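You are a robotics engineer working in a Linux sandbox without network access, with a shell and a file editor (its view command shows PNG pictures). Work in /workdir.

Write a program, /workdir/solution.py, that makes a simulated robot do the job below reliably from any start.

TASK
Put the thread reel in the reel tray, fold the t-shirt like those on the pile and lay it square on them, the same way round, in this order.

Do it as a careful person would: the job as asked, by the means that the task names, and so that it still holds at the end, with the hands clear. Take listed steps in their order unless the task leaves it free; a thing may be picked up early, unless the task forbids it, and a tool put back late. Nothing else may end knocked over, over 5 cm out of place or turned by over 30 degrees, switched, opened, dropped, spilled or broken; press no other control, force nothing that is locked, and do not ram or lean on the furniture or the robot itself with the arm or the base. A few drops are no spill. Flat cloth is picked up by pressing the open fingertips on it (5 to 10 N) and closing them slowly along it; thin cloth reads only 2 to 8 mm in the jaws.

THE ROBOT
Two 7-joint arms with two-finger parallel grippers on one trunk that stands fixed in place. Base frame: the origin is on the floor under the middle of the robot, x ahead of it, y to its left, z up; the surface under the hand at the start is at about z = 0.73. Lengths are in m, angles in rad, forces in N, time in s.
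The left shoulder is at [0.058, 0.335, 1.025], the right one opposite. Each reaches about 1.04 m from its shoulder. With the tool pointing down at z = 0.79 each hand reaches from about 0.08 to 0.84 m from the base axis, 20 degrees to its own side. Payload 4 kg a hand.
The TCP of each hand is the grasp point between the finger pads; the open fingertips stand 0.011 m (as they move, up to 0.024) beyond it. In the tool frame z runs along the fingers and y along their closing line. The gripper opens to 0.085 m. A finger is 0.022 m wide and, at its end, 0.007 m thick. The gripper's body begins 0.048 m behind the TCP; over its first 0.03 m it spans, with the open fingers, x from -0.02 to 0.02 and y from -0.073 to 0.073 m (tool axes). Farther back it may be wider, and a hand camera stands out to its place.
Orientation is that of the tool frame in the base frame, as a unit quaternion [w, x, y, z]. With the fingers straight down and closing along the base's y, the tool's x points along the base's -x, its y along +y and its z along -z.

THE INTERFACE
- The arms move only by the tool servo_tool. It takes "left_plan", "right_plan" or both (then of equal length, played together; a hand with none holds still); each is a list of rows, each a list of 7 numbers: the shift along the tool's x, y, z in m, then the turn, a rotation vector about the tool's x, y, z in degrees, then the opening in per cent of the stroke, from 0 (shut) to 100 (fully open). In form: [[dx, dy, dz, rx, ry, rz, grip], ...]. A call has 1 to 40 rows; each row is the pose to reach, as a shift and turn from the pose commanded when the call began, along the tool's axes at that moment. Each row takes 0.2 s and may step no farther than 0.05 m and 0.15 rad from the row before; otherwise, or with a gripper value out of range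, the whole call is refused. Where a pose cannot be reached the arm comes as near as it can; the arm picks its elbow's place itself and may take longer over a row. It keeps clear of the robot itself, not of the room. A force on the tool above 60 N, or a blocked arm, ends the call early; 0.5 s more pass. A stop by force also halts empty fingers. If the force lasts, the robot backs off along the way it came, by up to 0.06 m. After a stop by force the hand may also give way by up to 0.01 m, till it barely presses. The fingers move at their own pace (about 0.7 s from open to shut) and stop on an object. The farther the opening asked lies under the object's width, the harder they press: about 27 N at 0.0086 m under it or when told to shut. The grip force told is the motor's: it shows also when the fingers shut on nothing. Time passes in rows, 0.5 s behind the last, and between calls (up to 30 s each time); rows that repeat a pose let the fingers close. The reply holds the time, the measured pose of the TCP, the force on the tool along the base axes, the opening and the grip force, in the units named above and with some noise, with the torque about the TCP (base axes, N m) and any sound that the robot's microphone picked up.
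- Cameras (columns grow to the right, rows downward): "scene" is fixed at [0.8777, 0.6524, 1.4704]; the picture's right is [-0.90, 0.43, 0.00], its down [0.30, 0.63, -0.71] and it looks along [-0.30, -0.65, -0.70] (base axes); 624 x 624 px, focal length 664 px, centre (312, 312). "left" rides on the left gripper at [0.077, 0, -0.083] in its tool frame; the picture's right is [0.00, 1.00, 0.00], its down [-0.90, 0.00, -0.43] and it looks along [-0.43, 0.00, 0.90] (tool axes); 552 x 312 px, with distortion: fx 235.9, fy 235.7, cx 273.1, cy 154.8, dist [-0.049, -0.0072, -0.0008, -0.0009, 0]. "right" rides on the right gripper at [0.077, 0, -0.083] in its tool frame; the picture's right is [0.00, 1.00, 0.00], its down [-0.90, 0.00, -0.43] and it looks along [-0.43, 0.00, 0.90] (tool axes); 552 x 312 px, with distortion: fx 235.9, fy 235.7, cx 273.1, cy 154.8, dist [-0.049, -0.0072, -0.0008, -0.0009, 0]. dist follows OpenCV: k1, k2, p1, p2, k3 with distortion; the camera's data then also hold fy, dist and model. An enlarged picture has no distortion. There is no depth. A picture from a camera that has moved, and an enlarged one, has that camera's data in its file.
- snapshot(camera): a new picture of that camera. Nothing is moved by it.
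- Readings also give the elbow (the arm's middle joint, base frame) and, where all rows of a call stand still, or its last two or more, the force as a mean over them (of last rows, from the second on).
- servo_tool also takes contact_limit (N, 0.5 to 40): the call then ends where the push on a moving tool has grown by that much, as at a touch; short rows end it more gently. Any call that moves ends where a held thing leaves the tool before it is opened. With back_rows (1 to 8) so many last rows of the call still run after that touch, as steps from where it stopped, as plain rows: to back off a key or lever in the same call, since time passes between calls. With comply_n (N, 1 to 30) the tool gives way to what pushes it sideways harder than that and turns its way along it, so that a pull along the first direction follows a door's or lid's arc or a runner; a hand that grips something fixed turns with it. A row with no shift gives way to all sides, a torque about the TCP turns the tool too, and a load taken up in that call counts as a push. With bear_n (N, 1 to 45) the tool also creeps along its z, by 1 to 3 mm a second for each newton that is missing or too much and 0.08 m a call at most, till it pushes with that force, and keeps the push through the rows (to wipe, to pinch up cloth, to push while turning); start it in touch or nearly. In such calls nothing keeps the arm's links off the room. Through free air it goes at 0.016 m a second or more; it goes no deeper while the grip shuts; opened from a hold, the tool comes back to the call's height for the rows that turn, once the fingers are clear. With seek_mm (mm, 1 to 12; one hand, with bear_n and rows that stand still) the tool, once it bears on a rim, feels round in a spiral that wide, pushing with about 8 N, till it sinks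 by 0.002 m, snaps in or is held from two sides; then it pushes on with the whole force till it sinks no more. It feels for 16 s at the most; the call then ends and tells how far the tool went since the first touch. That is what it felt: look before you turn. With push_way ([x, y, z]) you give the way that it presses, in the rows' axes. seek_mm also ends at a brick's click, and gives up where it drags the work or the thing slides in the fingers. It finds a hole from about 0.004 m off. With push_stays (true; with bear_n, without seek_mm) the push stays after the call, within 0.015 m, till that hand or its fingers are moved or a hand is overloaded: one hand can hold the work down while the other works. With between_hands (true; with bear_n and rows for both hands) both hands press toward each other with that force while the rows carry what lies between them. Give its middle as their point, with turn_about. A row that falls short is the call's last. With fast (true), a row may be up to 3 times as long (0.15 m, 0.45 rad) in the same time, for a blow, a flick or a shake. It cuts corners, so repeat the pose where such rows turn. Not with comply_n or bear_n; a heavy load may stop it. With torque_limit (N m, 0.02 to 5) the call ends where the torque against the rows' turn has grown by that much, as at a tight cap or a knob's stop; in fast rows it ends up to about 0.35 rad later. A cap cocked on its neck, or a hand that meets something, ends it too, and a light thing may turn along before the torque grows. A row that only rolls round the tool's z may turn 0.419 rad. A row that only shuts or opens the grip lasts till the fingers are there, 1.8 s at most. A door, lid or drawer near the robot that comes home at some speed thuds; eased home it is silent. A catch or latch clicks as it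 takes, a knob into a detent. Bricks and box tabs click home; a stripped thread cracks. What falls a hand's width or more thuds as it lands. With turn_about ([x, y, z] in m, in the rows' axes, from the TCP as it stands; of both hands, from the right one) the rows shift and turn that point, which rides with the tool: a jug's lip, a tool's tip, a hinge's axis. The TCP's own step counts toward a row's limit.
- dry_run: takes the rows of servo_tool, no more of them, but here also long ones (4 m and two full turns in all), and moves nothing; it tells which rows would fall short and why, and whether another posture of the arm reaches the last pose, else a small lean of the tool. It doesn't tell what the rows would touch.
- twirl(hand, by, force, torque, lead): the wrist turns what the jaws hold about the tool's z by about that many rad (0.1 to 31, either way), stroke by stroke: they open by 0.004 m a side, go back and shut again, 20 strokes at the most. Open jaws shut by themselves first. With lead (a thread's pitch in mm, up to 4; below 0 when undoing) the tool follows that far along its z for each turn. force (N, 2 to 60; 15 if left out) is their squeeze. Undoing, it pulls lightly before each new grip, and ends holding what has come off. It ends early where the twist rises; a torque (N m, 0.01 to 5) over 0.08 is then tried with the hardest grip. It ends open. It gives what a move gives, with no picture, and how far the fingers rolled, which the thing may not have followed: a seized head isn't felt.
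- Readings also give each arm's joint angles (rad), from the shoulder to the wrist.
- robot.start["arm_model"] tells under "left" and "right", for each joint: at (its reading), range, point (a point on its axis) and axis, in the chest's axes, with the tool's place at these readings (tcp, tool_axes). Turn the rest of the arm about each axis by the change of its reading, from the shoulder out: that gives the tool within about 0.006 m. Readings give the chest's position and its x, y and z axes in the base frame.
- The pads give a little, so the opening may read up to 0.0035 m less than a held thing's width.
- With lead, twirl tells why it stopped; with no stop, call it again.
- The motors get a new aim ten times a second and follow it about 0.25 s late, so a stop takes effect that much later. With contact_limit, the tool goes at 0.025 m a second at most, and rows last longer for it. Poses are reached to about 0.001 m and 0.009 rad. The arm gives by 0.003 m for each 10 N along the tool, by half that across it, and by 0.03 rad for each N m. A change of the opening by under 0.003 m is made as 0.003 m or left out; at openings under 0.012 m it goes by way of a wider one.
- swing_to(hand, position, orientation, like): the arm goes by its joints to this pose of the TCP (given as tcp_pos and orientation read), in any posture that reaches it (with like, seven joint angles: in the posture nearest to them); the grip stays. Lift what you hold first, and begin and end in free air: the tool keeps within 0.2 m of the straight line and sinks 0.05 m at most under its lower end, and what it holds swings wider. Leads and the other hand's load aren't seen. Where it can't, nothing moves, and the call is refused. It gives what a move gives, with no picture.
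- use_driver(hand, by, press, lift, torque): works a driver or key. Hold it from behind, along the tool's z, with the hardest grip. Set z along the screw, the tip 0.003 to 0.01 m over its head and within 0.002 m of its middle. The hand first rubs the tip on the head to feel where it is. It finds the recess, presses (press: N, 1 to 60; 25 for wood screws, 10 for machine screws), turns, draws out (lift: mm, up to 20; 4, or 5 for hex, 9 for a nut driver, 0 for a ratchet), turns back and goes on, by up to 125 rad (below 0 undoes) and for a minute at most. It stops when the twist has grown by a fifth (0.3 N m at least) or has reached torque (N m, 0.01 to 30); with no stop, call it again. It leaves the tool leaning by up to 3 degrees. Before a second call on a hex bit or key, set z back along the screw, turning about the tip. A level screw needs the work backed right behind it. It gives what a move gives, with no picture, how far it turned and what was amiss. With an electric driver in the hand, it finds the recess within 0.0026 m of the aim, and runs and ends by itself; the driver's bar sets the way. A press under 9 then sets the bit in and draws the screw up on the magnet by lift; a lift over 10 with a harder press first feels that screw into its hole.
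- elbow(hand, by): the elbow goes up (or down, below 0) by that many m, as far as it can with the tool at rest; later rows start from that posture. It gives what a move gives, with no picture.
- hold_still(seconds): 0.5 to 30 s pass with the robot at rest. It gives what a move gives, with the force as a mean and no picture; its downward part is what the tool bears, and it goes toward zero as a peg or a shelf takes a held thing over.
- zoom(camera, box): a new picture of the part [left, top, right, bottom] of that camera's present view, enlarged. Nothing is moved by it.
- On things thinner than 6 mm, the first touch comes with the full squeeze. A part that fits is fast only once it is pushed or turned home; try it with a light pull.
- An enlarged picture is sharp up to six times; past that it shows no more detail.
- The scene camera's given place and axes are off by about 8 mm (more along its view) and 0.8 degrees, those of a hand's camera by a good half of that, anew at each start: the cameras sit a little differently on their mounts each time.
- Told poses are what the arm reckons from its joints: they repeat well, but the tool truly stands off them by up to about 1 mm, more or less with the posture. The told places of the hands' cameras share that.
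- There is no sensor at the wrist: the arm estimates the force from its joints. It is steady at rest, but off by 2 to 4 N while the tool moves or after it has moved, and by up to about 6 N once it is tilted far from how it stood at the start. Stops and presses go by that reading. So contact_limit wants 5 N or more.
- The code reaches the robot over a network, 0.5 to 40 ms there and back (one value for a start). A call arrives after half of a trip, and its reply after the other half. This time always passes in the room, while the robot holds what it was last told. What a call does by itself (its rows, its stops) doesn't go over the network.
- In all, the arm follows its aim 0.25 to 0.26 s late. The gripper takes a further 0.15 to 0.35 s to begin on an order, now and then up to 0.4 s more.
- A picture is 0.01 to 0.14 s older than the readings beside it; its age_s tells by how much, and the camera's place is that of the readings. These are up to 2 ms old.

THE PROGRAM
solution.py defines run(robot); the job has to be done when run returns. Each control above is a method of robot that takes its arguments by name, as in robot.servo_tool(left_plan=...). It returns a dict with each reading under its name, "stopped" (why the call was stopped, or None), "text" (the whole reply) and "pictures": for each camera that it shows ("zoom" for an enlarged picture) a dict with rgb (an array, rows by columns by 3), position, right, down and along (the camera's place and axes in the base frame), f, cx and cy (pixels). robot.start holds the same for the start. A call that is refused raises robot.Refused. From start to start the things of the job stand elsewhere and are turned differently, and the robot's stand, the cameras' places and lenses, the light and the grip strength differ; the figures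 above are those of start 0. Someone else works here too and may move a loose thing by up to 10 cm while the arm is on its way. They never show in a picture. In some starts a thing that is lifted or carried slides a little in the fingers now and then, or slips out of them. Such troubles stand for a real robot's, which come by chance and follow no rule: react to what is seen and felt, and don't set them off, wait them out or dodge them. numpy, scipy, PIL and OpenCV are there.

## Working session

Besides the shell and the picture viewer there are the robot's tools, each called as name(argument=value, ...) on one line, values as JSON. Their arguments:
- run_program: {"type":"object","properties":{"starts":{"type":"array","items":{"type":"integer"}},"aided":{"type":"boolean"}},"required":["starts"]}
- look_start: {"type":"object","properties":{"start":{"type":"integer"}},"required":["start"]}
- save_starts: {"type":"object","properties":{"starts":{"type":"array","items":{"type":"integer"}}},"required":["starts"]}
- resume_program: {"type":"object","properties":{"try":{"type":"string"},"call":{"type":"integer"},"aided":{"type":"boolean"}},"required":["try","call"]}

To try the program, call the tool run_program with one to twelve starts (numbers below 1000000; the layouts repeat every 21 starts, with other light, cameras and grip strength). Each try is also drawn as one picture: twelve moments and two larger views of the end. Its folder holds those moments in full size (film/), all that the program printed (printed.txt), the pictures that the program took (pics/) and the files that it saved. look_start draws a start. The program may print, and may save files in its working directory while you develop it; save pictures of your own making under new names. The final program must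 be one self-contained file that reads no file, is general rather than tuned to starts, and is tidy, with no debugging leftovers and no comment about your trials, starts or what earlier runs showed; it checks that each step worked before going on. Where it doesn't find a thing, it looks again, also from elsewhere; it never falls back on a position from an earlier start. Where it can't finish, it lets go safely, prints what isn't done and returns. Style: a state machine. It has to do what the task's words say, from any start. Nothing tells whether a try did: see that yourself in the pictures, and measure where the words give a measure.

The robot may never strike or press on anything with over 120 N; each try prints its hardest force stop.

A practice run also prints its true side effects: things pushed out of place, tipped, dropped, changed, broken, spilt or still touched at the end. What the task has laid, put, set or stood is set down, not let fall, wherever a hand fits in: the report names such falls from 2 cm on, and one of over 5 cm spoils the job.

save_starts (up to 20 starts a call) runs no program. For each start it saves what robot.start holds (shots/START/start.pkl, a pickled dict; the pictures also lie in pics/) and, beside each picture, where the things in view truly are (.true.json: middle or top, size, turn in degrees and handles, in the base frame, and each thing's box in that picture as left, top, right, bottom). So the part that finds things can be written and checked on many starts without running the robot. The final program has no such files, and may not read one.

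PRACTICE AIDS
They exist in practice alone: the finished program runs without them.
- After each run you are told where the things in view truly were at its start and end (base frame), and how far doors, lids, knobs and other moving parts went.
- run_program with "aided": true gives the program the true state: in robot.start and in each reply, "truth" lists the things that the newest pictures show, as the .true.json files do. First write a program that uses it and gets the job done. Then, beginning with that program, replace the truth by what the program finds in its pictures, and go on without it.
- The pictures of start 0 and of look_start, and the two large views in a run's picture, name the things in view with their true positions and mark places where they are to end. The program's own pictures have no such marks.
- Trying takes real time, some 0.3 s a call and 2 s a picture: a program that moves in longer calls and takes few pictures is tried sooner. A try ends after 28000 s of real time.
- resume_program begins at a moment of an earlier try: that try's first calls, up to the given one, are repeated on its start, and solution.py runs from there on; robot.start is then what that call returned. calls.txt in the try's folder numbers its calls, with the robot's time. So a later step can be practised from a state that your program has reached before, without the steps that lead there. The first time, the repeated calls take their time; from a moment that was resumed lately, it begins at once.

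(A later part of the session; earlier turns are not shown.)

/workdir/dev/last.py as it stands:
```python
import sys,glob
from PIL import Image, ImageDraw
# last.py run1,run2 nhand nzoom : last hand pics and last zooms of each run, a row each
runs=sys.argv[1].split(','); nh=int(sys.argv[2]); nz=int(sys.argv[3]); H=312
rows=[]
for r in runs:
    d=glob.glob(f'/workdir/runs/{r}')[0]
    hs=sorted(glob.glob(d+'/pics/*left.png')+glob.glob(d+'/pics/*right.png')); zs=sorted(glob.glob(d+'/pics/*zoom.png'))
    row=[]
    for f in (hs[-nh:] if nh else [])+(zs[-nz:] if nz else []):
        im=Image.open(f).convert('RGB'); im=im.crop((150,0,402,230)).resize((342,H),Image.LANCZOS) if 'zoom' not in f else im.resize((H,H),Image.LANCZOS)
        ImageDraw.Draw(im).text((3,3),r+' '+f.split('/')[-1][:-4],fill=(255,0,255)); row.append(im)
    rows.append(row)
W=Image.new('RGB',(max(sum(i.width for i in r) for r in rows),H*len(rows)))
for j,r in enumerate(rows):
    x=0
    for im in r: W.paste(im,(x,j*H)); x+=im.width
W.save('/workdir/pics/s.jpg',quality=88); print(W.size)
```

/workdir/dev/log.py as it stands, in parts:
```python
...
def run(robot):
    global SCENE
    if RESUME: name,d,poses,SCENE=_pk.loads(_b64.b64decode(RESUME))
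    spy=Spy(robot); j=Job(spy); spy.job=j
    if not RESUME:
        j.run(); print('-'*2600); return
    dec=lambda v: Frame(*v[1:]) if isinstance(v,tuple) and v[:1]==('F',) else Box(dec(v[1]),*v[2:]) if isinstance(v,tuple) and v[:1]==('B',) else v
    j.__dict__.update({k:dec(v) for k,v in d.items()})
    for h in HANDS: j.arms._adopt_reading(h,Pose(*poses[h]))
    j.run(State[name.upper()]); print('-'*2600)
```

run_program(starts=[21,29,28,34], aided=true)

```text
start 21: the program ran to its end; ended at 192 s after 89 calls; force stops 0; side effects: none; picture: runs/015_start21/film.png
truly, at the start (base frame, m): thread reel middle [0.749, 0.35, 0.751], turned -97.0 degrees; reel tray top [0.765, -0.275, 0.734], turned -65.0 degrees; yellow t-shirt middle [0.625, 0.059, 0.732], its own corners (two of the hem, then the upper outer ends) [[0.442, -0.075, 0.732], [0.443, 0.194, 0.735], [0.713, 0.268, 0.733], [0.712, -0.15, 0.733]], the middle of its top edge [0.785, 0.058, 0.732], 100% lying open; folded yellow t-shirt middle [0.525, -0.282, 0.76], turned -86.0 degrees; folded yellow t-shirt middle [0.525, -0.289, 0.74], turned -88.0 degrees
truly, at the end (base frame, m): thread reel middle [0.765, -0.276, 0.755], turned -153.0 degrees; reel tray top [0.765, -0.275, 0.734], turned -65.0 degrees; yellow t-shirt middle [0.535, -0.276, 0.781], its own corners (two of the hem, then the upper outer ends) [[0.625, -0.261, 0.773], [0.609, -0.296, 0.779], [0.554, -0.243, 0.78], [0.541, -0.31, 0.784]], the middle of its top edge [0.617, -0.283, 0.778], 28% lying open; folded yellow t-shirt middle [0.525, -0.282, 0.76], turned -86.0 degrees; folded yellow t-shirt middle [0.525, -0.289, 0.74], turned -88.0 degrees; reel tray middle [0.765, -0.275, 0.741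], turned -65.0 degrees
------------------------------------------------------------------------------------------------------------------------------------------------------------------------------------------------------------------------------------------------------------------------------------------------------------------------------------------------------------------------------------------------------------------------------------------------------------------------------------------------------------------------------------------------------------------------------------------------------------------------------------------------------------------------------------------------------------------------------------------------------------------------------------------------------------------------------------------------------------------------------------------------------------------------------------------------------------------------------------------------------------------------------------------------------------------------------------------------------------------------------------------------------------------------------------------------------------------------------------------------------------------------------------------------------------------------------------------------------------------------------------------------------------------------------------------------------------------------------------------------------------------------------------------------------------------------------------------------------------------------------------------------------------------------------------------------------------------------------------------------------------------------------------------------------------------------------------------------------------------------------------------------------------------------------------------------------------------------------------------------------------------------------------------------------------------------------------------------------------------------------------------------------------------------------------------------------------------------------------------------------------------------------------------------------------------------------------------------------------------------------------------------------------------------------------------------------------------------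---------------------------------------------------------------------------------------------------------------------------

start 29: the program ran to its end; ended at 188 s after 89 calls; force stops 0; side effects: none; picture: runs/015_start29/film.png
truly, at the start (base frame, m): thread reel middle [0.497, 0.279, 0.751], turned -117.0 degrees; reel tray top [0.768, -0.257, 0.734], turned -114.0 degrees; yellow t-shirt middle [0.5, 0.008, 0.732], its own corners (two of the hem, then the upper outer ends) [[0.318, -0.128, 0.732], [0.317, 0.141, 0.735], [0.586, 0.218, 0.733], [0.589, -0.2, 0.733]], the middle of its top edge [0.66, 0.009, 0.732], 100% lying open; folded yellow t-shirt middle [0.51, -0.329, 0.76], turned -94.0 degrees; folded yellow t-shirt middle [0.506, -0.341, 0.74], turned -97.0 degrees; reel tray middle [0.768, -0.257, 0.741], turned -114.0 degrees
truly, at the end (base frame, m): thread reel middle [0.768, -0.257, 0.755], turned -164.0 degrees; reel tray top [0.768, -0.257, 0.734], turned -114.0 degrees; yellow t-shirt middle [0.506, -0.328, 0.781], its own corners (two of the hem, then the upper outer ends) [[0.587, -0.292, 0.787], [0.578, -0.354, 0.779], [0.531, -0.295, 0.775], [0.508, -0.356, 0.783]], the middle of its top edge [0.59, -0.346, 0.78], 28% lying open; folded yellow t-shirt middle [0.51, -0.329, 0.76], turned -94.0 degrees; folded yellow t-shirt middle [0.506, -0.341, 0.74], turned -97.0 degrees; reel tray middle [0.768, -0.257, 0.741], turned -114.0 degrees
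------------------------------------------------------------------------------------------------------------------------------------------------------------------------------------------------------------------------------------------------------------------------------------------------------------------------------------------------------------------------------------------------------------------------------------------------------------------------------------------------------------------------------------------------------------------------------------------------------------------------------------------------------------------------------------------------------------------------------------------------------------------------------------------------------------------------------------------------------------------------------------------------------------------------------------------------------------------------------------------------------------------------------------------------------------------------------------------------------------------------------------------------------------------------------------------------------------------------------------------------------------------------------------------------------------------------------------------------------------------------------------------------------------------------------------------------------------------------------------------------------------------------------------------------------------------------------------------------------------------------------------------------------------------------------------------------------------------------------------------------------------------------------------------------------------------------------------------------------------------------------------------------------------------------------------------------------------------------------------------------------------------------------------------------------------------------------------------------------------------------------------------------------------------------------------------------------------------------------------------------------------------------------------------------------------------------------------------------------------------------------------------------------------------------------------------------------------------------------------------------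---------------------------------------------------------------------------------------------------

start 28: the program ran to its end; ended at 183 s after 81 calls; force stops 0; side effects: none; picture: runs/015_start28/film.png
truly, at the start (base frame, m): thread reel middle [0.655, 0.389, 0.751], turned 171.0 degrees; reel tray top [0.763, -0.219, 0.734], turned -106.0 degrees; yellow t-shirt middle [0.628, 0.162, 0.732], its own corners (two of the hem, then the upper outer ends) [[0.447, 0.025, 0.732], [0.444, 0.294, 0.735], [0.713, 0.372, 0.733], [0.717, -0.046, 0.733]], the middle of its top edge [0.788, 0.164, 0.732], 100% lying open; folded yellow t-shirt middle [0.568, -0.185, 0.76], turned -78.0 degrees; folded yellow t-shirt middle [0.568, -0.188, 0.74], turned -81.0 degrees; reel tray middle [0.763, -0.219, 0.741], turned -106.0 degrees
truly, at the end (base frame, m): thread reel middle [0.761, -0.22, 0.755], turned 130.0 degrees; reel tray top [0.763, -0.219, 0.734], turned -106.0 degrees; yellow t-shirt middle [0.568, -0.183, 0.782], its own corners (two of the hem, then the upper outer ends) [[0.643, -0.106, 0.791], [0.639, -0.188, 0.786], [0.588, -0.157, 0.776], [0.581, -0.215, 0.784]], the middle of its top edge [0.651, -0.179, 0.78], 29% lying open; folded yellow t-shirt middle [0.568, -0.185, 0.76], turned -78.0 degrees; folded yellow t-shirt middle [0.568, -0.188, 0.74], turned -81.0 degrees; reel tray middle [0.763, -0.219, 0.741], turned -106.0 degrees
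------------------------------------------------------------------------------------------------------------------------------------------------------------------------------------------------------------------------------------------------------------------------------------------------------------------------------------------------------------------------------------------------------------------------------------------------------------------------------------------------------------------------------------------------------------------------------------------------------------------------------------------------------------------------------------------------------------------------------------------------------------------------------------------------------------------------------------------------------------------------------------------------------------------------------------------------------------------------------------------------------------------------------------------------------------------------------------------------------------------------------------------------------------------------------------------------------------------------------------------------------------------------------------------------------------------------------------------------------------------------------------------------------------------------------------------------------------------------------------------------------------------------------------------------------------------------------------------------------------------------------------------------------------------------------------------------------------------------------------------------------------------------------------------------------------------------------------------------------------------------------------------------------------------------------------------------------------------------------------------------------------------------------------------------------------------------------------------------------------------------------------------------------------------------------------------------------------------------------------------------------------------------------------------------------------------------------------------------------------------------------------------------------------------------------------------------------------------------------------------------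---------------------------------------------------------------------------------------------------

start 34: the program ran to its end; ended at 202 s after 90 calls; force stops 0; side effects: none; picture: runs/015_start34/film.png
truly, at the start (base frame, m): thread reel middle [0.72, 0.295, 0.751], turned -6.0 degrees; reel tray top [0.706, -0.118, 0.734], turned -115.0 degrees; yellow t-shirt middle [0.516, 0.14, 0.732], its own corners (two of the hem, then the upper outer ends) [[0.333, 0.005, 0.732], [0.334, 0.274, 0.735], [0.603, 0.349, 0.733], [0.603, -0.069, 0.733]], the middle of its top edge [0.676, 0.14, 0.732], 100% lying open; folded yellow t-shirt middle [0.448, -0.153, 0.76], turned -90.0 degrees; folded yellow t-shirt middle [0.445, -0.163, 0.74], turned -93.0 degrees; reel tray middle [0.706, -0.118, 0.741], turned -115.0 degrees
truly, at the end (base frame, m): thread reel middle [0.706, -0.114, 0.755], turned -38.0 degrees; reel tray top [0.706, -0.118, 0.734], turned -115.0 degrees; yellow t-shirt middle [0.444, -0.149, 0.781], its own corners (two of the hem, then the upper outer ends) [[0.525, -0.09, 0.78], [0.521, -0.177, 0.78], [0.465, -0.119, 0.776], [0.452, -0.18, 0.784]], the middle of its top edge [0.527, -0.163, 0.778], 29% lying open; folded yellow t-shirt middle [0.448, -0.153, 0.76], turned -90.0 degrees; folded yellow t-shirt middle [0.445, -0.163, 0.74], turned -93.0 degrees; reel tray middle [0.706, -0.118, 0.741], turned -115.0 degrees
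------------------------------------------------------------------------------------------------------------------------------------------------------------------------------------------------------------------------------------------------------------------------------------------------------------------------------------------------------------------------------------------------------------------------------------------------------------------------------------------------------------------------------------------------------------------------------------------------------------------------------------------------------------------------------------------------------------------------------------------------------------------------------------------------------------------------------------------------------------------------------------------------------------------------------------------------------------------------------------------------------------------------------------------------------------------------------------------------------------------------------------------------------------------------------------------------------------------------------------------------------------------------------------------------------------------------------------------------------------------------------------------------------------------------------------------------------------------------------------------------------------------------------------------------------------------------------------------------------------------------------------------------------------------------------------------------------------------------------------------------------------------------------------------------------------------------------------------------------------------------------------------------------------------------------------------------------------------------------------------------------------------------------------------------------------------------------------------------------------------------------------------------------------------------------------------------------------------------------------------------------------------------------------------------------------------------------------------------------------------------------------------------------------------------------------------------------------------------------------------------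---------------------------------------------------------------------------------------------------
```

```bash
cd /workdir; sed -i "s/print('-'\*2600)/print('-'*1)/g" dev/log.py; cat > dev/summ.sh <<'E'
#!/bin/bash
for r in /workdir/runs/$1*; do echo "#### $(basename $r)"; grep -h "MISHAP\|Not done\|Traceback\|Error\|   top\|   packet\|out of reach\|left the\|slip\|slid\|sound\|elbow\|swing_to\|stopped" $r/printed.txt | grep -v "contact_limit stopped" | cut -c1-${2:-200}; grep '^      T' $r/printed.txt | tail -1 | sed 's/.*neck/   neck/' | cut -c1-220; done
E
chmod +x dev/summ.sh; dev/summ.sh 015; python3 dev/last.py 015_start21,015_start29,015_start28,015_start34 2 3
```

```text
#### 015_start21
   packet (0.577,0.046,2.6) 0.161x0.157 pile (0.522,-0.282,2.5) 0.161x0.151
   packet (0.552,-0.005,-181.8) 0.164x0.157 pile (0.522,-0.282,2.7) 0.161x0.151
   top [0.011 0.006] -6.8 0.174x0.160 extent [-0.08 -0.08] [0.11  0.094] over 0.023
   neck [0.617, -0.283, 0.778] top 0.802 corners [[0.627, -0.216, 0.761], [0.47, -0.191, 0.778], [0.461, -0.353, 0.774], [0.612, -0.348, 0.784]] {'lies_open': 0.28}
#### 015_start28
   packet (0.585,0.146,2.5) 0.166x0.166 pile (0.563,-0.186,9.7) 0.162x0.152
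   packet (0.549,0.042,-182.5) 0.171x0.165 pile (0.563,-0.186,9.6) 0.162x0.152
   top [0.006 0.003] -0.6 0.169x0.169 extent [-0.081 -0.085] [0.099 0.09 ] over 0.016
   neck [0.651, -0.179, 0.78] top 0.803 corners [[0.655, -0.248, 0.782], [0.642, -0.088, 0.78], [0.489, -0.109, 0.779], [0.509, -0.269, 0.787]] {'lies_open': 0.29}
#### 015_start29
   packet (0.540,0.004,-0.3) 0.166x0.160 pile (0.505,-0.328,-4.8) 0.161x0.150
   packet (0.548,-0.003,-180.5) 0.171x0.159 pile (0.505,-0.328,-4.8) 0.161x0.150
   top [0.005 0.001] 0.4 0.163x0.167 extent [-0.08  -0.084] [0.1   0.087] over 0.015
   neck [0.59, -0.346, 0.78] top 0.805 corners [[0.598, -0.261, 0.778], [0.448, -0.238, 0.77], [0.43, -0.405, 0.775], [0.574, -0.41, 0.783]] {'lies_open': 0.28}
#### 015_start34
   packet (0.540,0.127,-0.1) 0.165x0.167 pile (0.442,-0.152,-1.9) 0.161x0.151
   packet (0.549,0.080,-181.9) 0.171x0.165 pile (0.442,-0.152,-1.7) 0.161x0.152
   top [0.005 0.005] -0.2 0.163x0.169 extent [-0.08  -0.082] [0.098 0.092] over 0.016
   neck [0.527, -0.163, 0.778] top 0.802 corners [[0.532, -0.067, 0.777], [0.378, -0.059, 0.786], [0.369, -0.223, 0.775], [0.515, -0.232, 0.787]] {'lies_open': 0.29}
(1620, 1248)
```

View /workdir/pics/s.jpg

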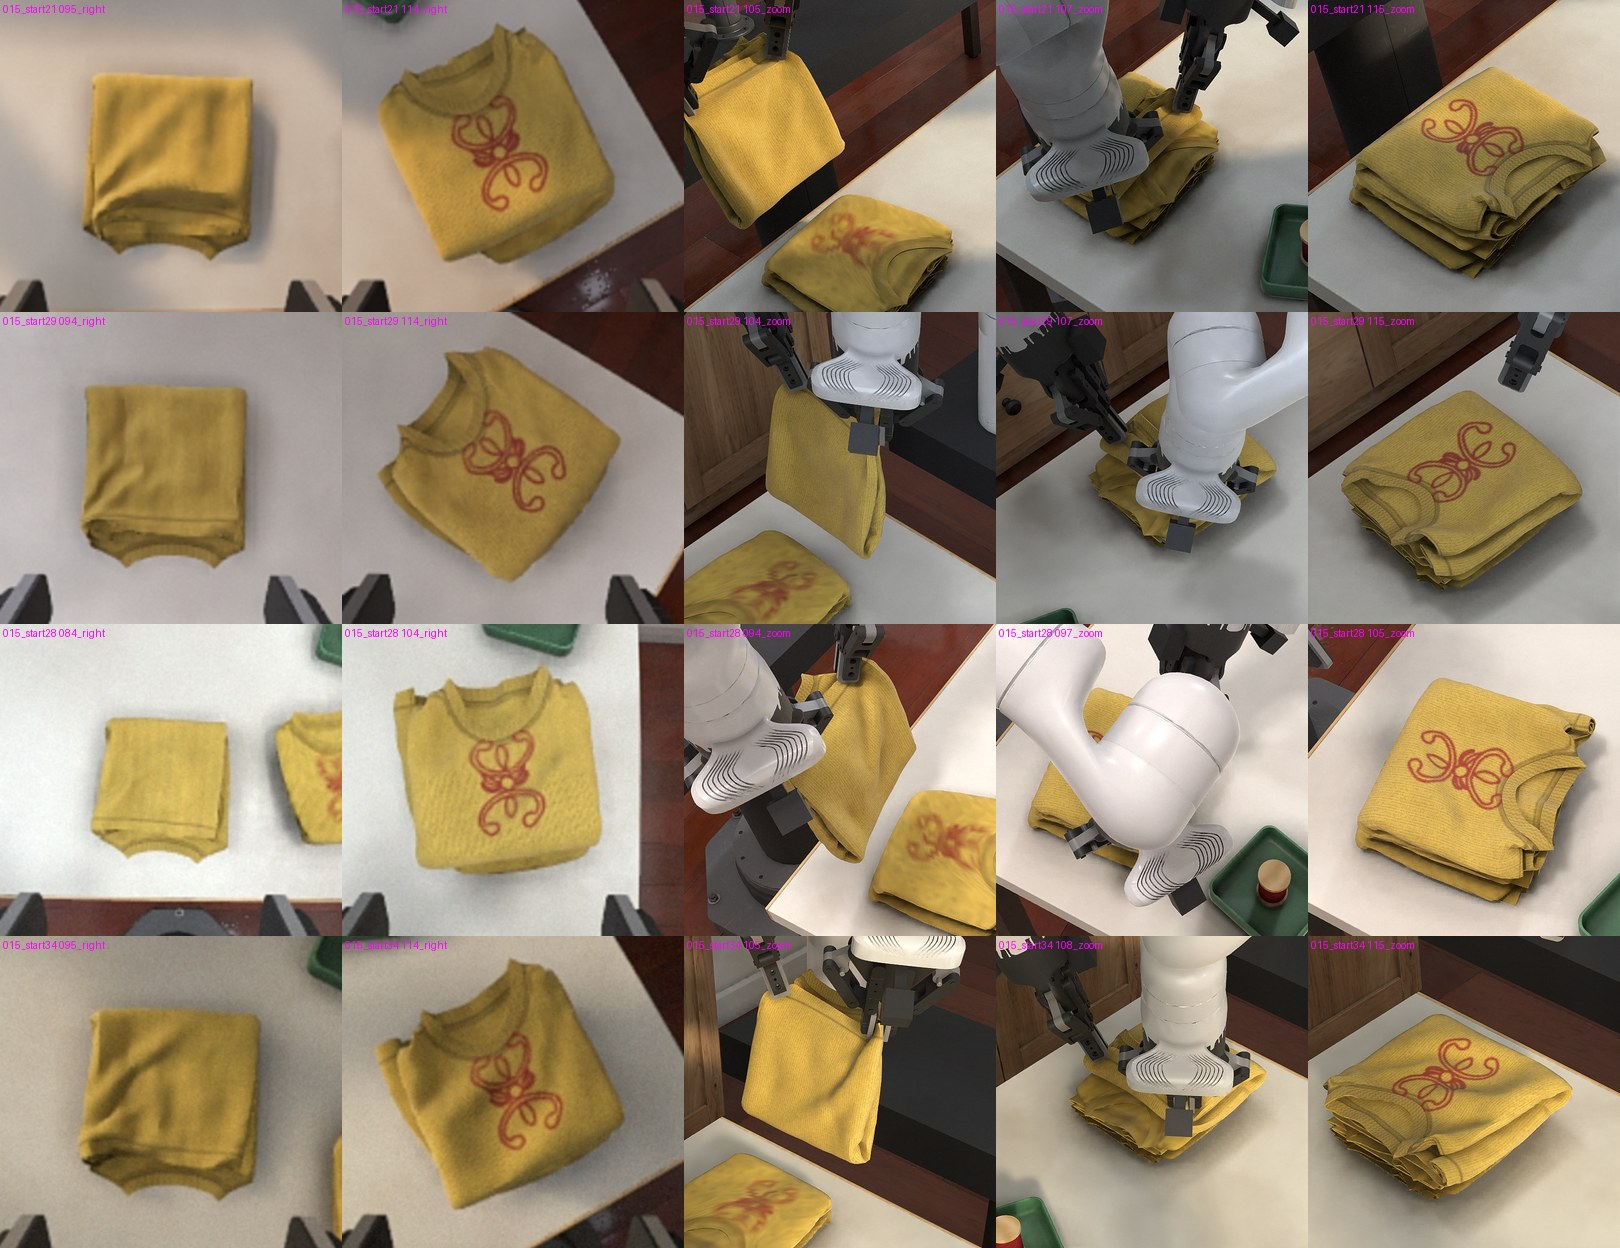

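```bash
cd /workdir; for r in 34 21; do sed -n '/== lift_packet/,/== check_pile/p' runs/015_start$r/printed.txt | sed 's/ corners.*//' | cut -c1-230; done; python3 - <<'E'
from PIL import Image
fs=['015_start34/pics/105_zoom.png','015_start34/pics/108_zoom.png','015_start34/pics/115_zoom.png','015_start28/pics/094_zoom.png','015_start29/pics/104_zoom.png','015_start28/pics/105_zoom.png']
W=Image.new('RGB',(1620,1080))
for i,f in enumerate(fs): W.paste(Image.open('/workdir/runs/'+f).resize((540,540)),(i%3*540,i//3*540))
W.save('/workdir/pics/s.jpg',quality=88)
E
```

```text
== lift_packet after call 73
[74] t=167 n7  | l [0.499 0.239 0.89 ] e2/0 F-1 o47.6 q-0.6,0.5,-0.8,2.0,0.1,0.5,-0.8 E1.40 | r [ 0.495 -0.077  0.89 ] e1/1 F-0 o48.4 q0.3,0.4,-0.2,1.9,-0.2,0.5,-1.0 E1.41
[75] t=169 n5  | l [0.485 0.156 0.746] e1/0 F1 o47.6 q-0.1,0.7,-0.4,2.1,0.2,0.0,-1.0 E1.34 | r [0.48  0.007 0.746] e0/1 F-1 o48.4 q0.5,0.7,-0.1,2.0,-0.2,0.1,-1.1 E1.34
[76] t=171 n7 bear_n  | l [0.488 0.153 0.738] e9/0 F7 o48.0 q-0.1,0.7,-0.4,2.1,0.2,0.0,-1.1 E1.34 | r [0.484 0.009 0.739] e9/0 F5 o48.8 q0.6,0.8,-0.1,2.0,-0.2,0.1,-1.1 E1.33
[77] t=178 n10 bear_n  | l [0.499 0.139 0.734] e1/0 F8 o8.6 q-0.0,0.8,-0.4,2.1,0.2,0.0,-1.1 E1.33 | r [0.497 0.024 0.735] e3/0 F7 o8.2 q0.6,0.8,-0.1,1.9,-0.2,0.1,-1.1 E1.32
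[78] t=182 n15  | l [0.579 0.143 0.937] e3/0 F-1 o8.2 q-0.1,0.7,-0.6,1.2,0.1,1.3,-1.0 E1.34 | r [0.573 0.015 0.935] e5/0 F-2 o4.7 q0.4,0.8,-0.1,1.1,-0.2,1.3,-1.1 E1.33
      T own [[0.582, 0.144, 0.951], [0.559, 0.054, 0.929], [0.602, 0.112, 0.903], [0.595, 0.05, 0.892]] neck [0.546, 0.073, 0.942] top 0.962
== lay_packet after call 79
[80] t=187 n20  | l [ 0.312 -0.084  0.941] e2/0 F-0 o8.2 q0.4,0.5,-0.6,1.6,-0.0,1.0,-1.6 E1.39 | r [ 0.31  -0.211  0.941] e1/0 F-1 o4.7 q-0.0,0.1,-0.1,2.1,-0.3,1.1,-0.6 E1.44
      T own [[0.316, -0.082, 0.955], [0.294, -0.173, 0.936], [0.333, -0.114, 0.904], [0.326, -0.177, 0.895]] neck [0.281, -0.154, 0.948] top 0.965
[82] t=192 n23  | l [ 0.478 -0.09   0.792] e2/0 F1 o8.2 q0.3,1.0,-0.5,1.2,0.1,1.1,-1.3 E1.25 | r [ 0.475 -0.217  0.792] e0/0 F0 o4.7 q-0.0,0.8,-0.1,1.7,-0.3,1.0,-0.6 E1.33
      T own [[0.483, -0.088, 0.805], [0.461, -0.179, 0.795], [0.465, -0.119, 0.774], [0.453, -0.18, 0.781]] neck [0.449, -0.16, 0.807] top 0.813
[84] t=194 n1  | l [ 0.478 -0.089  0.792] e1/0 F0 o25.0 q0.3,1.0,-0.5,1.2,0.1,1.1,-1.3 E1.25 | r [ 0.475 -0.217  0.792] e0/0 F-0 o25.0 q-0.0,0.8,-0.1,1.7,-0.3,1.0,-0.6 E1.33
[85] t=196 n7  | l [ 0.518 -0.09   0.822] e2/0 F-1 o25.0 q0.3,1.0,-0.5,1.0,0.1,1.2,-1.3 E1.24 | r [ 0.515 -0.218  0.822] e1/0 F-2 o25.0 q-0.0,0.8,-0.1,1.5,-0.3,1.2,-0.6 E1.33
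[86] t=196 n1  | l [ 0.518 -0.09   0.84 ] e2/0 F-1 o25.0 q0.3,1.0,-0.5,1.0,0.1,1.3,-1.3 E1.25 | r [ 0.515 -0.218  0.84 ] e1/0 F-1 o25.0 q-0.0,0.7,-0.1,1.5,-0.3,1.2,-0.6 E1.33
== check_pile after call 86
== lift_packet after call 72
[73] t=162 n7  | l [0.506 0.152 0.889] e1/0 F-1 o48.1 q-0.2,0.4,-0.6,2.0,0.0,0.5,-1.0 E1.41 | r [ 0.502 -0.157  0.891] e2/0 F1 o48.1 q0.1,0.4,-0.1,2.0,-0.4,0.5,-0.7 E1.42
[74] t=163 n5  | l [0.493 0.068 0.746] e1/0 F2 o48.1 q0.2,0.7,-0.3,2.0,0.1,0.0,-1.2 E1.34 | r [ 0.488 -0.074  0.747] e1/0 F0 o48.1 q0.3,0.7,-0.2,2.1,-0.4,0.0,-0.8 E1.34
[75] t=165 n7 bear_n  | l [0.496 0.066 0.738] e9/0 F3 o48.1 q0.2,0.8,-0.3,2.0,0.1,0.0,-1.2 E1.33 | r [ 0.49  -0.072  0.738] e9/1 F7 o48.4 q0.3,0.7,-0.2,2.1,-0.4,0.0,-0.8 E1.34
[76] t=168 n10 bear_n  | l [0.507 0.051 0.735] e2/0 F7 o5.9 q0.3,0.8,-0.3,2.0,0.1,0.1,-1.2 E1.33 | r [ 0.503 -0.058  0.735] e2/1 F8 o6.5 q0.3,0.8,-0.2,2.0,-0.4,0.0,-0.8 E1.33
[77] t=172 n15  | l [0.586 0.053 0.936] e4/0 F0 o5.6 q0.1,0.8,-0.4,1.1,-0.0,1.3,-1.1 E1.33 | r [ 0.581 -0.066  0.937] e4/0 F2 o5.9 q0.3,0.7,0.0,1.2,-0.3,1.3,-0.9 E1.34
      T own [[0.553, 0.026, 0.944], [0.559, -0.025, 0.936], [0.603, 0.029, 0.905], [0.599, -0.039, 0.898]] neck [0.55, -0.003, 0.941] top 0.961
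== lay_packet after call 78
[79] t=176 n20  | l [ 0.39 -0.23  0.94] e1/0 F-0 o5.2 q0.7,0.8,-0.4,1.0,-0.0,1.2,-1.7 E1.32 | r [ 0.395 -0.347  0.939] e1/0 F0 o5.9 q-0.2,0.4,0.1,1.8,-0.3,1.3,-0.3 E1.42
      T own [[0.359, -0.259, 0.951], [0.368, -0.309, 0.94], [0.404, -0.251, 0.905], [0.407, -0.319, 0.898]] neck [0.358, -0.288, 0.947] top 0.966
[81] t=182 n23  | l [ 0.552 -0.221  0.792] e1/0 F4 o5.2 q0.6,1.2,-0.4,0.6,-0.0,1.2,-1.4 E1.16 | r [ 0.557 -0.339  0.791] e1/0 F2 o5.9 q-0.1,0.9,0.1,1.2,-0.3,1.3,-0.3 E1.28
      T own [[0.522, -0.25, 0.807], [0.532, -0.301, 0.798], [0.544, -0.245, 0.775], [0.535, -0.313, 0.779]] neck [0.521, -0.28, 0.804] top 0.818
[83] t=183 n1  | l [ 0.55  -0.221  0.791] e1/1 F2 o25.2 q0.6,1.2,-0.4,0.6,-0.0,1.2,-1.4 E1.17 | r [ 0.556 -0.339  0.791] e1/0 F1 o25.2 q-0.1,0.9,0.1,1.2,-0.3,1.3,-0.3 E1.28
[84] t=185 n7  | l [ 0.59  -0.219  0.822] e1/0 F1 o25.2 q0.5,1.2,-0.4,0.6,-0.1,1.2,-1.4 E1.18 | r [ 0.597 -0.337  0.822] e1/0 F-0 o25.2 q-0.1,1.0,0.1,1.0,-0.3,1.5,-0.4 E1.26
[85] t=186 n1  | l [ 0.591 -0.219  0.84 ] e1/1 F-1 o25.2 q0.5,1.2,-0.4,0.6,-0.1,1.2,-1.4 E1.19 | r [ 0.597 -0.337  0.839] e1/0 F-1 o25.2 q-0.1,1.0,0.1,1.0,-0.3,1.5,-0.4 E1.27
== check_pile after call 85
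```

View /workdir/pics/s.jpg

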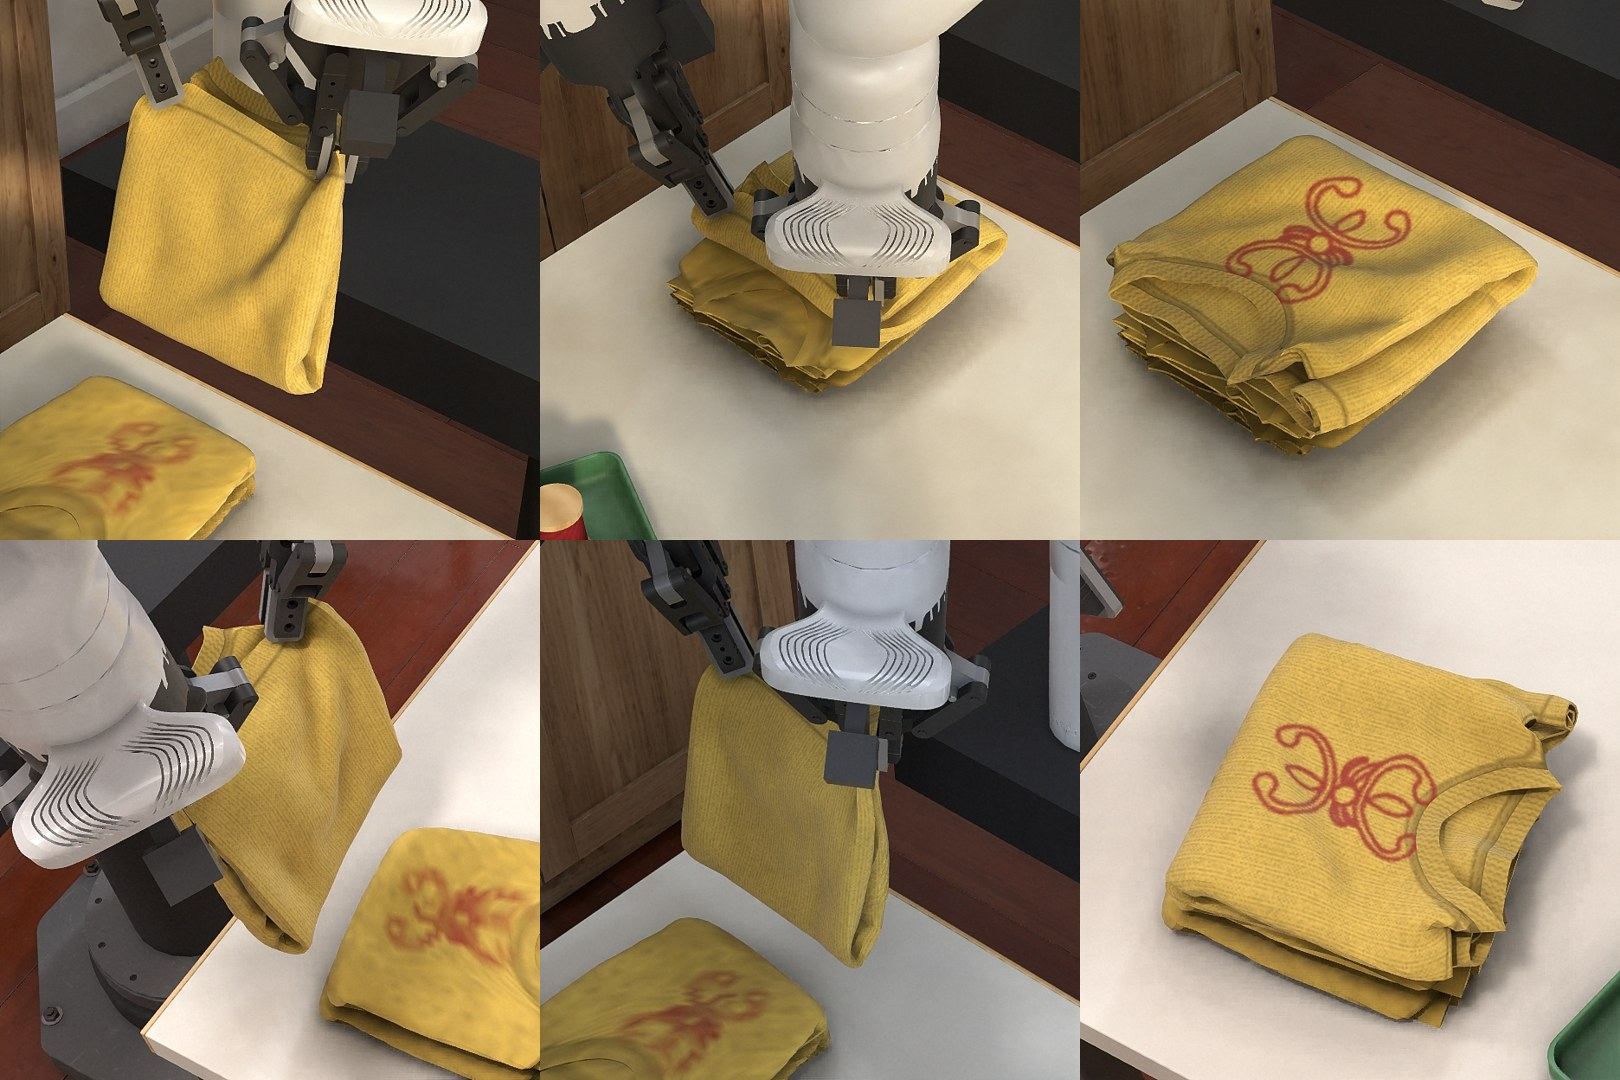

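```bash
cd /workdir; for r in 34 28 29; do echo "#### $r"; sed -n '/== check_sides/,/== turn_packet/p' runs/015_start$r/printed.txt | sed 's/ neck.*//; s/ q[-0-9.,]* E[0-9.]*//g' | grep -v "share 0\.[0-7]\|snap" | cut -c1-170 | awk '/== fold_side/{n++} n>=2' | grep -v "^\[.* n[12] " ; done 2>&1 | head -100; python3 - <<'E'
from PIL import Image
import glob
W=Image.new('RGB',(1600,1200))
for j,r in enumerate((34,28,29)):
    fs=sorted(glob.glob(f'/workdir/runs/015_start{r}/pics/*right.png'))
    for i,f in enumerate([fs[-7],fs[-6],fs[-4],fs[-2]]):
        W.paste(Image.open(f).crop((136,0,416,280)).resize((400,400),Image.LANCZOS),(i*400,j*400))
W.save('/workdir/pics/s.jpg',quality=88)
E
```

```text
#### 34
== fold_side after call 29
[30] t=62 n14  | r [ 0.422 -0.391  0.951] e3/0 F-2 o85.0
[31] t=65 n12  | l [0.351 0.047 0.736] e2/0 F1 o32.4
[32] t=67 n7 bear_n  | l [0.351 0.048 0.731] e6/1 F8 o32.8
[33] t=74 n10 bear_n  | l [0.352 0.06  0.734] e2/1 F7 o5.9
[34] t=77 n8  | l [0.349 0.084 0.742] e4/1 F1 o5.1
[36] t=80 n6  | l [0.35  0.112 0.772] e0/0 F-1 o16.4
== check_sides after call 37
[38] t=82 n8  | l [0.42  0.391 0.948] e3/1 F0 o85.0
[39] t=86 n15  | r [0.426 0.138 1.031] e1/0 F-1 o85.0
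      T own [[0.333, 0.101, 0.738], [0.333, 0.273, 0.733], [0.604, 0.346, 0.732], [0.595, 0.169, 0.739]]
     share 0.98 [113, 132, 134, 135, 179, 206, 216, 188, 111] [66, 72, 75, 78, 78, 78, 79, 79, 78]
   shirt (0.329,0.144,-1.9) folded (-1,) next FOLD_SIDE 1 {'left': (0.257, 0.194), 'right': (0.016, 0.1165)}
== fold_side after call 40
[41] t=89 n9  | l [0.593 0.345 0.734] e3/0 F2 o32.4 | r [0.35  0.274 0.738] e2/0 F-0 o31.6
[42] t=91 n7 bear_n  | l [0.593 0.345 0.73 ] e7/0 F7 o32.4 | r [0.349 0.275 0.731] e7/0 F8 o32.0
[43] t=98 n10 bear_n  | l [0.594 0.331 0.732] e1/1 F8 o2.3 | r [0.35  0.262 0.732] e2/0 F6 o1.6
[44] t=103 n20  | l [0.584 0.109 0.741] e6/0 F1 o2.3 | r [0.346 0.159 0.741] e5/1 F-1 o0.0
[46] t=106 n6  | l [0.583 0.081 0.771] e0/0 F-2 o15.6 | r [0.345 0.131 0.771] e0/0 F0 o16.0
== check_sides after call 47
[48] t=110 n10  | l [0.419 0.39  0.951] e1/0 F-0 o84.6
[49] t=112 n7  | r [0.406 0.138 1.03 ] e1/0 F-1 o85.0
      T own [[0.331, 0.091, 0.738], [0.335, 0.171, 0.741], [0.592, 0.091, 0.744], [0.596, 0.154, 0.737]]
   shirt (0.329,0.154,-5.5) folded (-1, 1) next FOLD_HEM 1 {'left': (0.257, 0.194), 'right': (0.016, 0.1165)}
== fold_hem after call 50
[51] t=115 n10  | l [0.353 0.305 0.89 ] e1/0 F0 o35.9 | r [0.345 0.001 0.889] e1/0 F0 o35.9
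[52] t=117 n6  | l [0.339 0.214 0.747] e0/0 F1 o35.9 | r [0.328 0.094 0.745] e1/0 F1 o35.9
[53] t=118 n7 bear_n  | l [0.34  0.212 0.736] e11/0 F2 o35.9 | r [0.329 0.096 0.733] e14/1 F8 o36.7
[54] t=126 n10 bear_n  | l [0.353 0.203 0.733] e3/0 F8 o3.5 | r [0.344 0.104 0.733] e2/1 F7 o3.9
[55] t=128 n6  | l [0.305 0.209 0.747] e3/0 F-0 o3.5 | r [0.295 0.104 0.746] e4/1 F-0 o3.9
[56] t=133 n23  | l [0.594 0.18  0.754] e1/0 F1 o3.5 | r [0.584 0.077 0.751] e3/0 F1 o3.9
[58] t=136 n6  | l [0.619 0.178 0.788] e1/0 F-2 o17.5 | r [0.609 0.075 0.786] e2/0 F-2 o17.9
== check_packet after call 59
[60] t=140 n9  | l [0.421 0.388 0.951] e2/0 F-0 o84.6
[61] t=142 n10  | r [ 0.378 -0.115  0.929] e1/0 F-1 o85.0
      T own [[0.607, 0.06, 0.751], [0.607, 0.147, 0.734], [0.553, 0.095, 0.742], [0.552, 0.159, 0.735]]
[63] t=145 n8  | r [0.467 0.134 0.929] e2/1 F0 o85.0
      T own [[0.607, 0.06, 0.751], [0.607, 0.147, 0.734], [0.553, 0.095, 0.742], [0.552, 0.159, 0.735]]
   packet (0.540,0.127,-0.1) 0.165x0.167 pile (0.442,-0.152,-1.9) 0.161x0.151
== turn_packet after call 64
#### 28
== fold_side after call 29
[30] t=65 n10  | l [0.7   0.374 0.735] e3/0 F0 o32.5 | r [0.459 0.291 0.738] e1/0 F1 o31.5
[31] t=67 n7 bear_n  | l [0.701 0.374 0.73 ] e7/0 F7 o32.5 | r [0.46  0.292 0.734] e4/0 F7 o31.8
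[32] t=75 n10 bear_n  | l [0.702 0.36  0.732] e1/0 F8 o2.1 | r [0.461 0.28  0.733] e2/0 F8 o2.8
[33] t=80 n20  | l [0.704 0.137 0.74 ] e7/0 F1 o2.1 | r [0.462 0.173 0.741] e6/1 F-1 o2.1
[35] t=83 n6  | l [0.704 0.11  0.769] e1/0 F-0 o16.1 | r [0.463 0.145 0.77 ] e0/0 F-1 o16.1
== check_sides after call 36
[37] t=88 n11  | l [0.42 0.39 0.95] e1/0 F0 o85.1
[38] t=90 n7  | r [0.538 0.161 1.031] e1/0 F0 o85.1
      T own [[0.442, 0.076, 0.736], [0.453, 0.17, 0.745], [0.715, 0.117, 0.745], [0.71, 0.175, 0.74]]
     share 0.80 [69, 73, 74, 76, 78, 79, 79, 79, 79] [71, 90, 89, 87, 85, 84, 85, 85, 85]
   shirt (0.445,0.151,-1.0) folded (-1, 1) next FOLD_HEM 1 {'left': (0.257, 0.194), 'right': (0.016, 0.1165)}
== fold_hem after call 39
[40] t=93 n10  | l [0.466 0.303 0.89 ] e0/0 F0 o36.4 | r [ 0.463 -0.002  0.89 ] e1/0 F3 o35.7
[41] t=94 n6  | l [0.45  0.213 0.746] e2/0 F2 o36.4 | r [0.449 0.091 0.746] e1/0 F0 o35.7
[42] t=96 n7 bear_n  | l [0.45  0.212 0.738] e9/0 F2 o36.4 | r [0.45  0.093 0.733] e14/0 F7 o36.4
[43] t=104 n10 bear_n  | l [0.465 0.203 0.733] e5/0 F7 o3.5 | r [0.464 0.101 0.732] e1/0 F7 o2.4
[44] t=106 n10  | l [0.345 0.205 0.746] e4/0 F2 o3.5 | r [0.344 0.101 0.747] e3/0 F0 o2.4
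[45] t=112 n23  | l [0.635 0.201 0.753] e1/0 F2 o3.5 | r [0.633 0.094 0.754] e2/0 F0 o2.4
[47] t=114 n6  | l [0.66  0.2   0.788] e1/0 F1 o17.5 | r [0.658 0.094 0.788] e2/0 F-0 o18.5
== check_packet after call 48
[49] t=118 n9  | l [0.418 0.389 0.95 ] e2/0 F2 o85.1
[50] t=121 n14  | r [ 0.49  -0.188  0.93 ] e2/0 F2 o85.1
      T own [[0.66, 0.076, 0.751], [0.65, 0.167, 0.734], [0.606, 0.122, 0.744], [0.597, 0.182, 0.737]]
[52] t=124 n10  | r [0.511 0.148 0.931] e1/0 F1 o85.1
      T own [[0.66, 0.076, 0.751], [0.65, 0.167, 0.734], [0.606, 0.122, 0.744], [0.597, 0.182, 0.737]]
   packet (0.585,0.146,2.5) 0.166x0.166 pile (0.563,-0.186,9.7) 0.162x0.152
== turn_packet after call 53
#### 29
== fold_side after call 28
[29] t=54 n9  | l [0.577 0.215 0.737] e2/0 F2 o32.5 | r [0.335 0.137 0.738] e1/0 F1 o32.5
[30] t=56 n7 bear_n  | l [0.576 0.215 0.731] e7/0 F7 o32.5 | r [0.335 0.137 0.73 ] e7/0 F7 o32.5
[31] t=58 n10 bear_n  | l [0.578 0.202 0.732] e2/0 F8 o2.1 | r [0.335 0.125 0.732] e2/0 F8 o2.5
[32] t=63 n20  | l [ 0.573 -0.021  0.743] e4/0 F1 o2.1 | r [0.334 0.02  0.742] e5/0 F0 o2.5
[34] t=65 n6  | l [ 0.574 -0.048  0.772] e1/0 F-0 o16.0 | r [ 0.335 -0.008  0.773] e1/0 F1 o16.3
== check_sides after call 35
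[36] t=69 n12  | l [0.421 0.392 0.95 ] e2/0 F-0 o85.1
[37] t=71 n7  | r [0.411 0.006 1.031] e1/0 F1 o85.1
      T own [[0.314, -0.072, 0.74], [0.321, 0.02, 0.741], [0.582, -0.033, 0.745], [0.573, 0.033, 0.74]]
   shirt (0.314,0.005,0.5) folded (-1, 1) next FOLD_SIDE -1 {'left': (0.016, np.float64(0.08018703367754951))}
== fold_side after call 38
[39] t=75 n11  | r [ 0.42  -0.389  0.95 ] e1/0 F0 o85.1
[40] t=79 n15  | l [ 0.331 -0.09   0.736] e2/0 F2 o31.9
[41] t=81 n7 bear_n  | l [ 0.331 -0.09   0.732] e6/0 F7 o32.5
[42] t=83 n10 bear_n  | l [ 0.331 -0.077  0.733] e2/0 F8 o4.0
[43] t=85 n8  | l [ 0.33  -0.047  0.743] e3/1 F-1 o4.0
[45] t=88 n6  | l [ 0.33  -0.019  0.773] e0/0 F-1 o16.0
== check_sides after call 46
[47] t=92 n11  | l [0.419 0.391 0.948] e3/0 F-1 o85.1
[48] t=96 n12  | r [0.391 0.006 1.03 ] e1/0 F1 o85.1
      T own [[0.312, -0.024, 0.737], [0.321, 0.038, 0.741], [0.575, -0.035, 0.744], [0.571, 0.031, 0.739]]
     share 0.81 [71, 74, 77, 79, 79, 79, 79, 79, 78] [79, 85, 85, 85, 84, 82, 84, 82, 79]
   shirt (0.310,0.023,-3.9) folded (-1, 1) next FOLD_HEM 1 {'left': (0.016, np.float64(0.08018703367754951))}
== fold_hem after call 49
[50] t=99 n10  | l [0.333 0.173 0.888] e2/0 F0 o35.5 | r [ 0.327 -0.13   0.89 ] e1/0 F-0 o35.9
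[51] t=100 n6  | l [0.319 0.082 0.746] e1/0 F2 o35.5 | r [ 0.311 -0.037  0.746] e1/0 F0 o36.5
[52] t=102 n7 bear_n  | l [0.32  0.081 0.737] e10/0 F1 o35.5 | r [ 0.313 -0.036  0.733] e14/1 F8 o36.9
[53] t=110 n10 bear_n  | l [0.333 0.071 0.734] e3/0 F7 o2.9 | r [ 0.327 -0.028  0.733] e1/1 F8 o3.2
```

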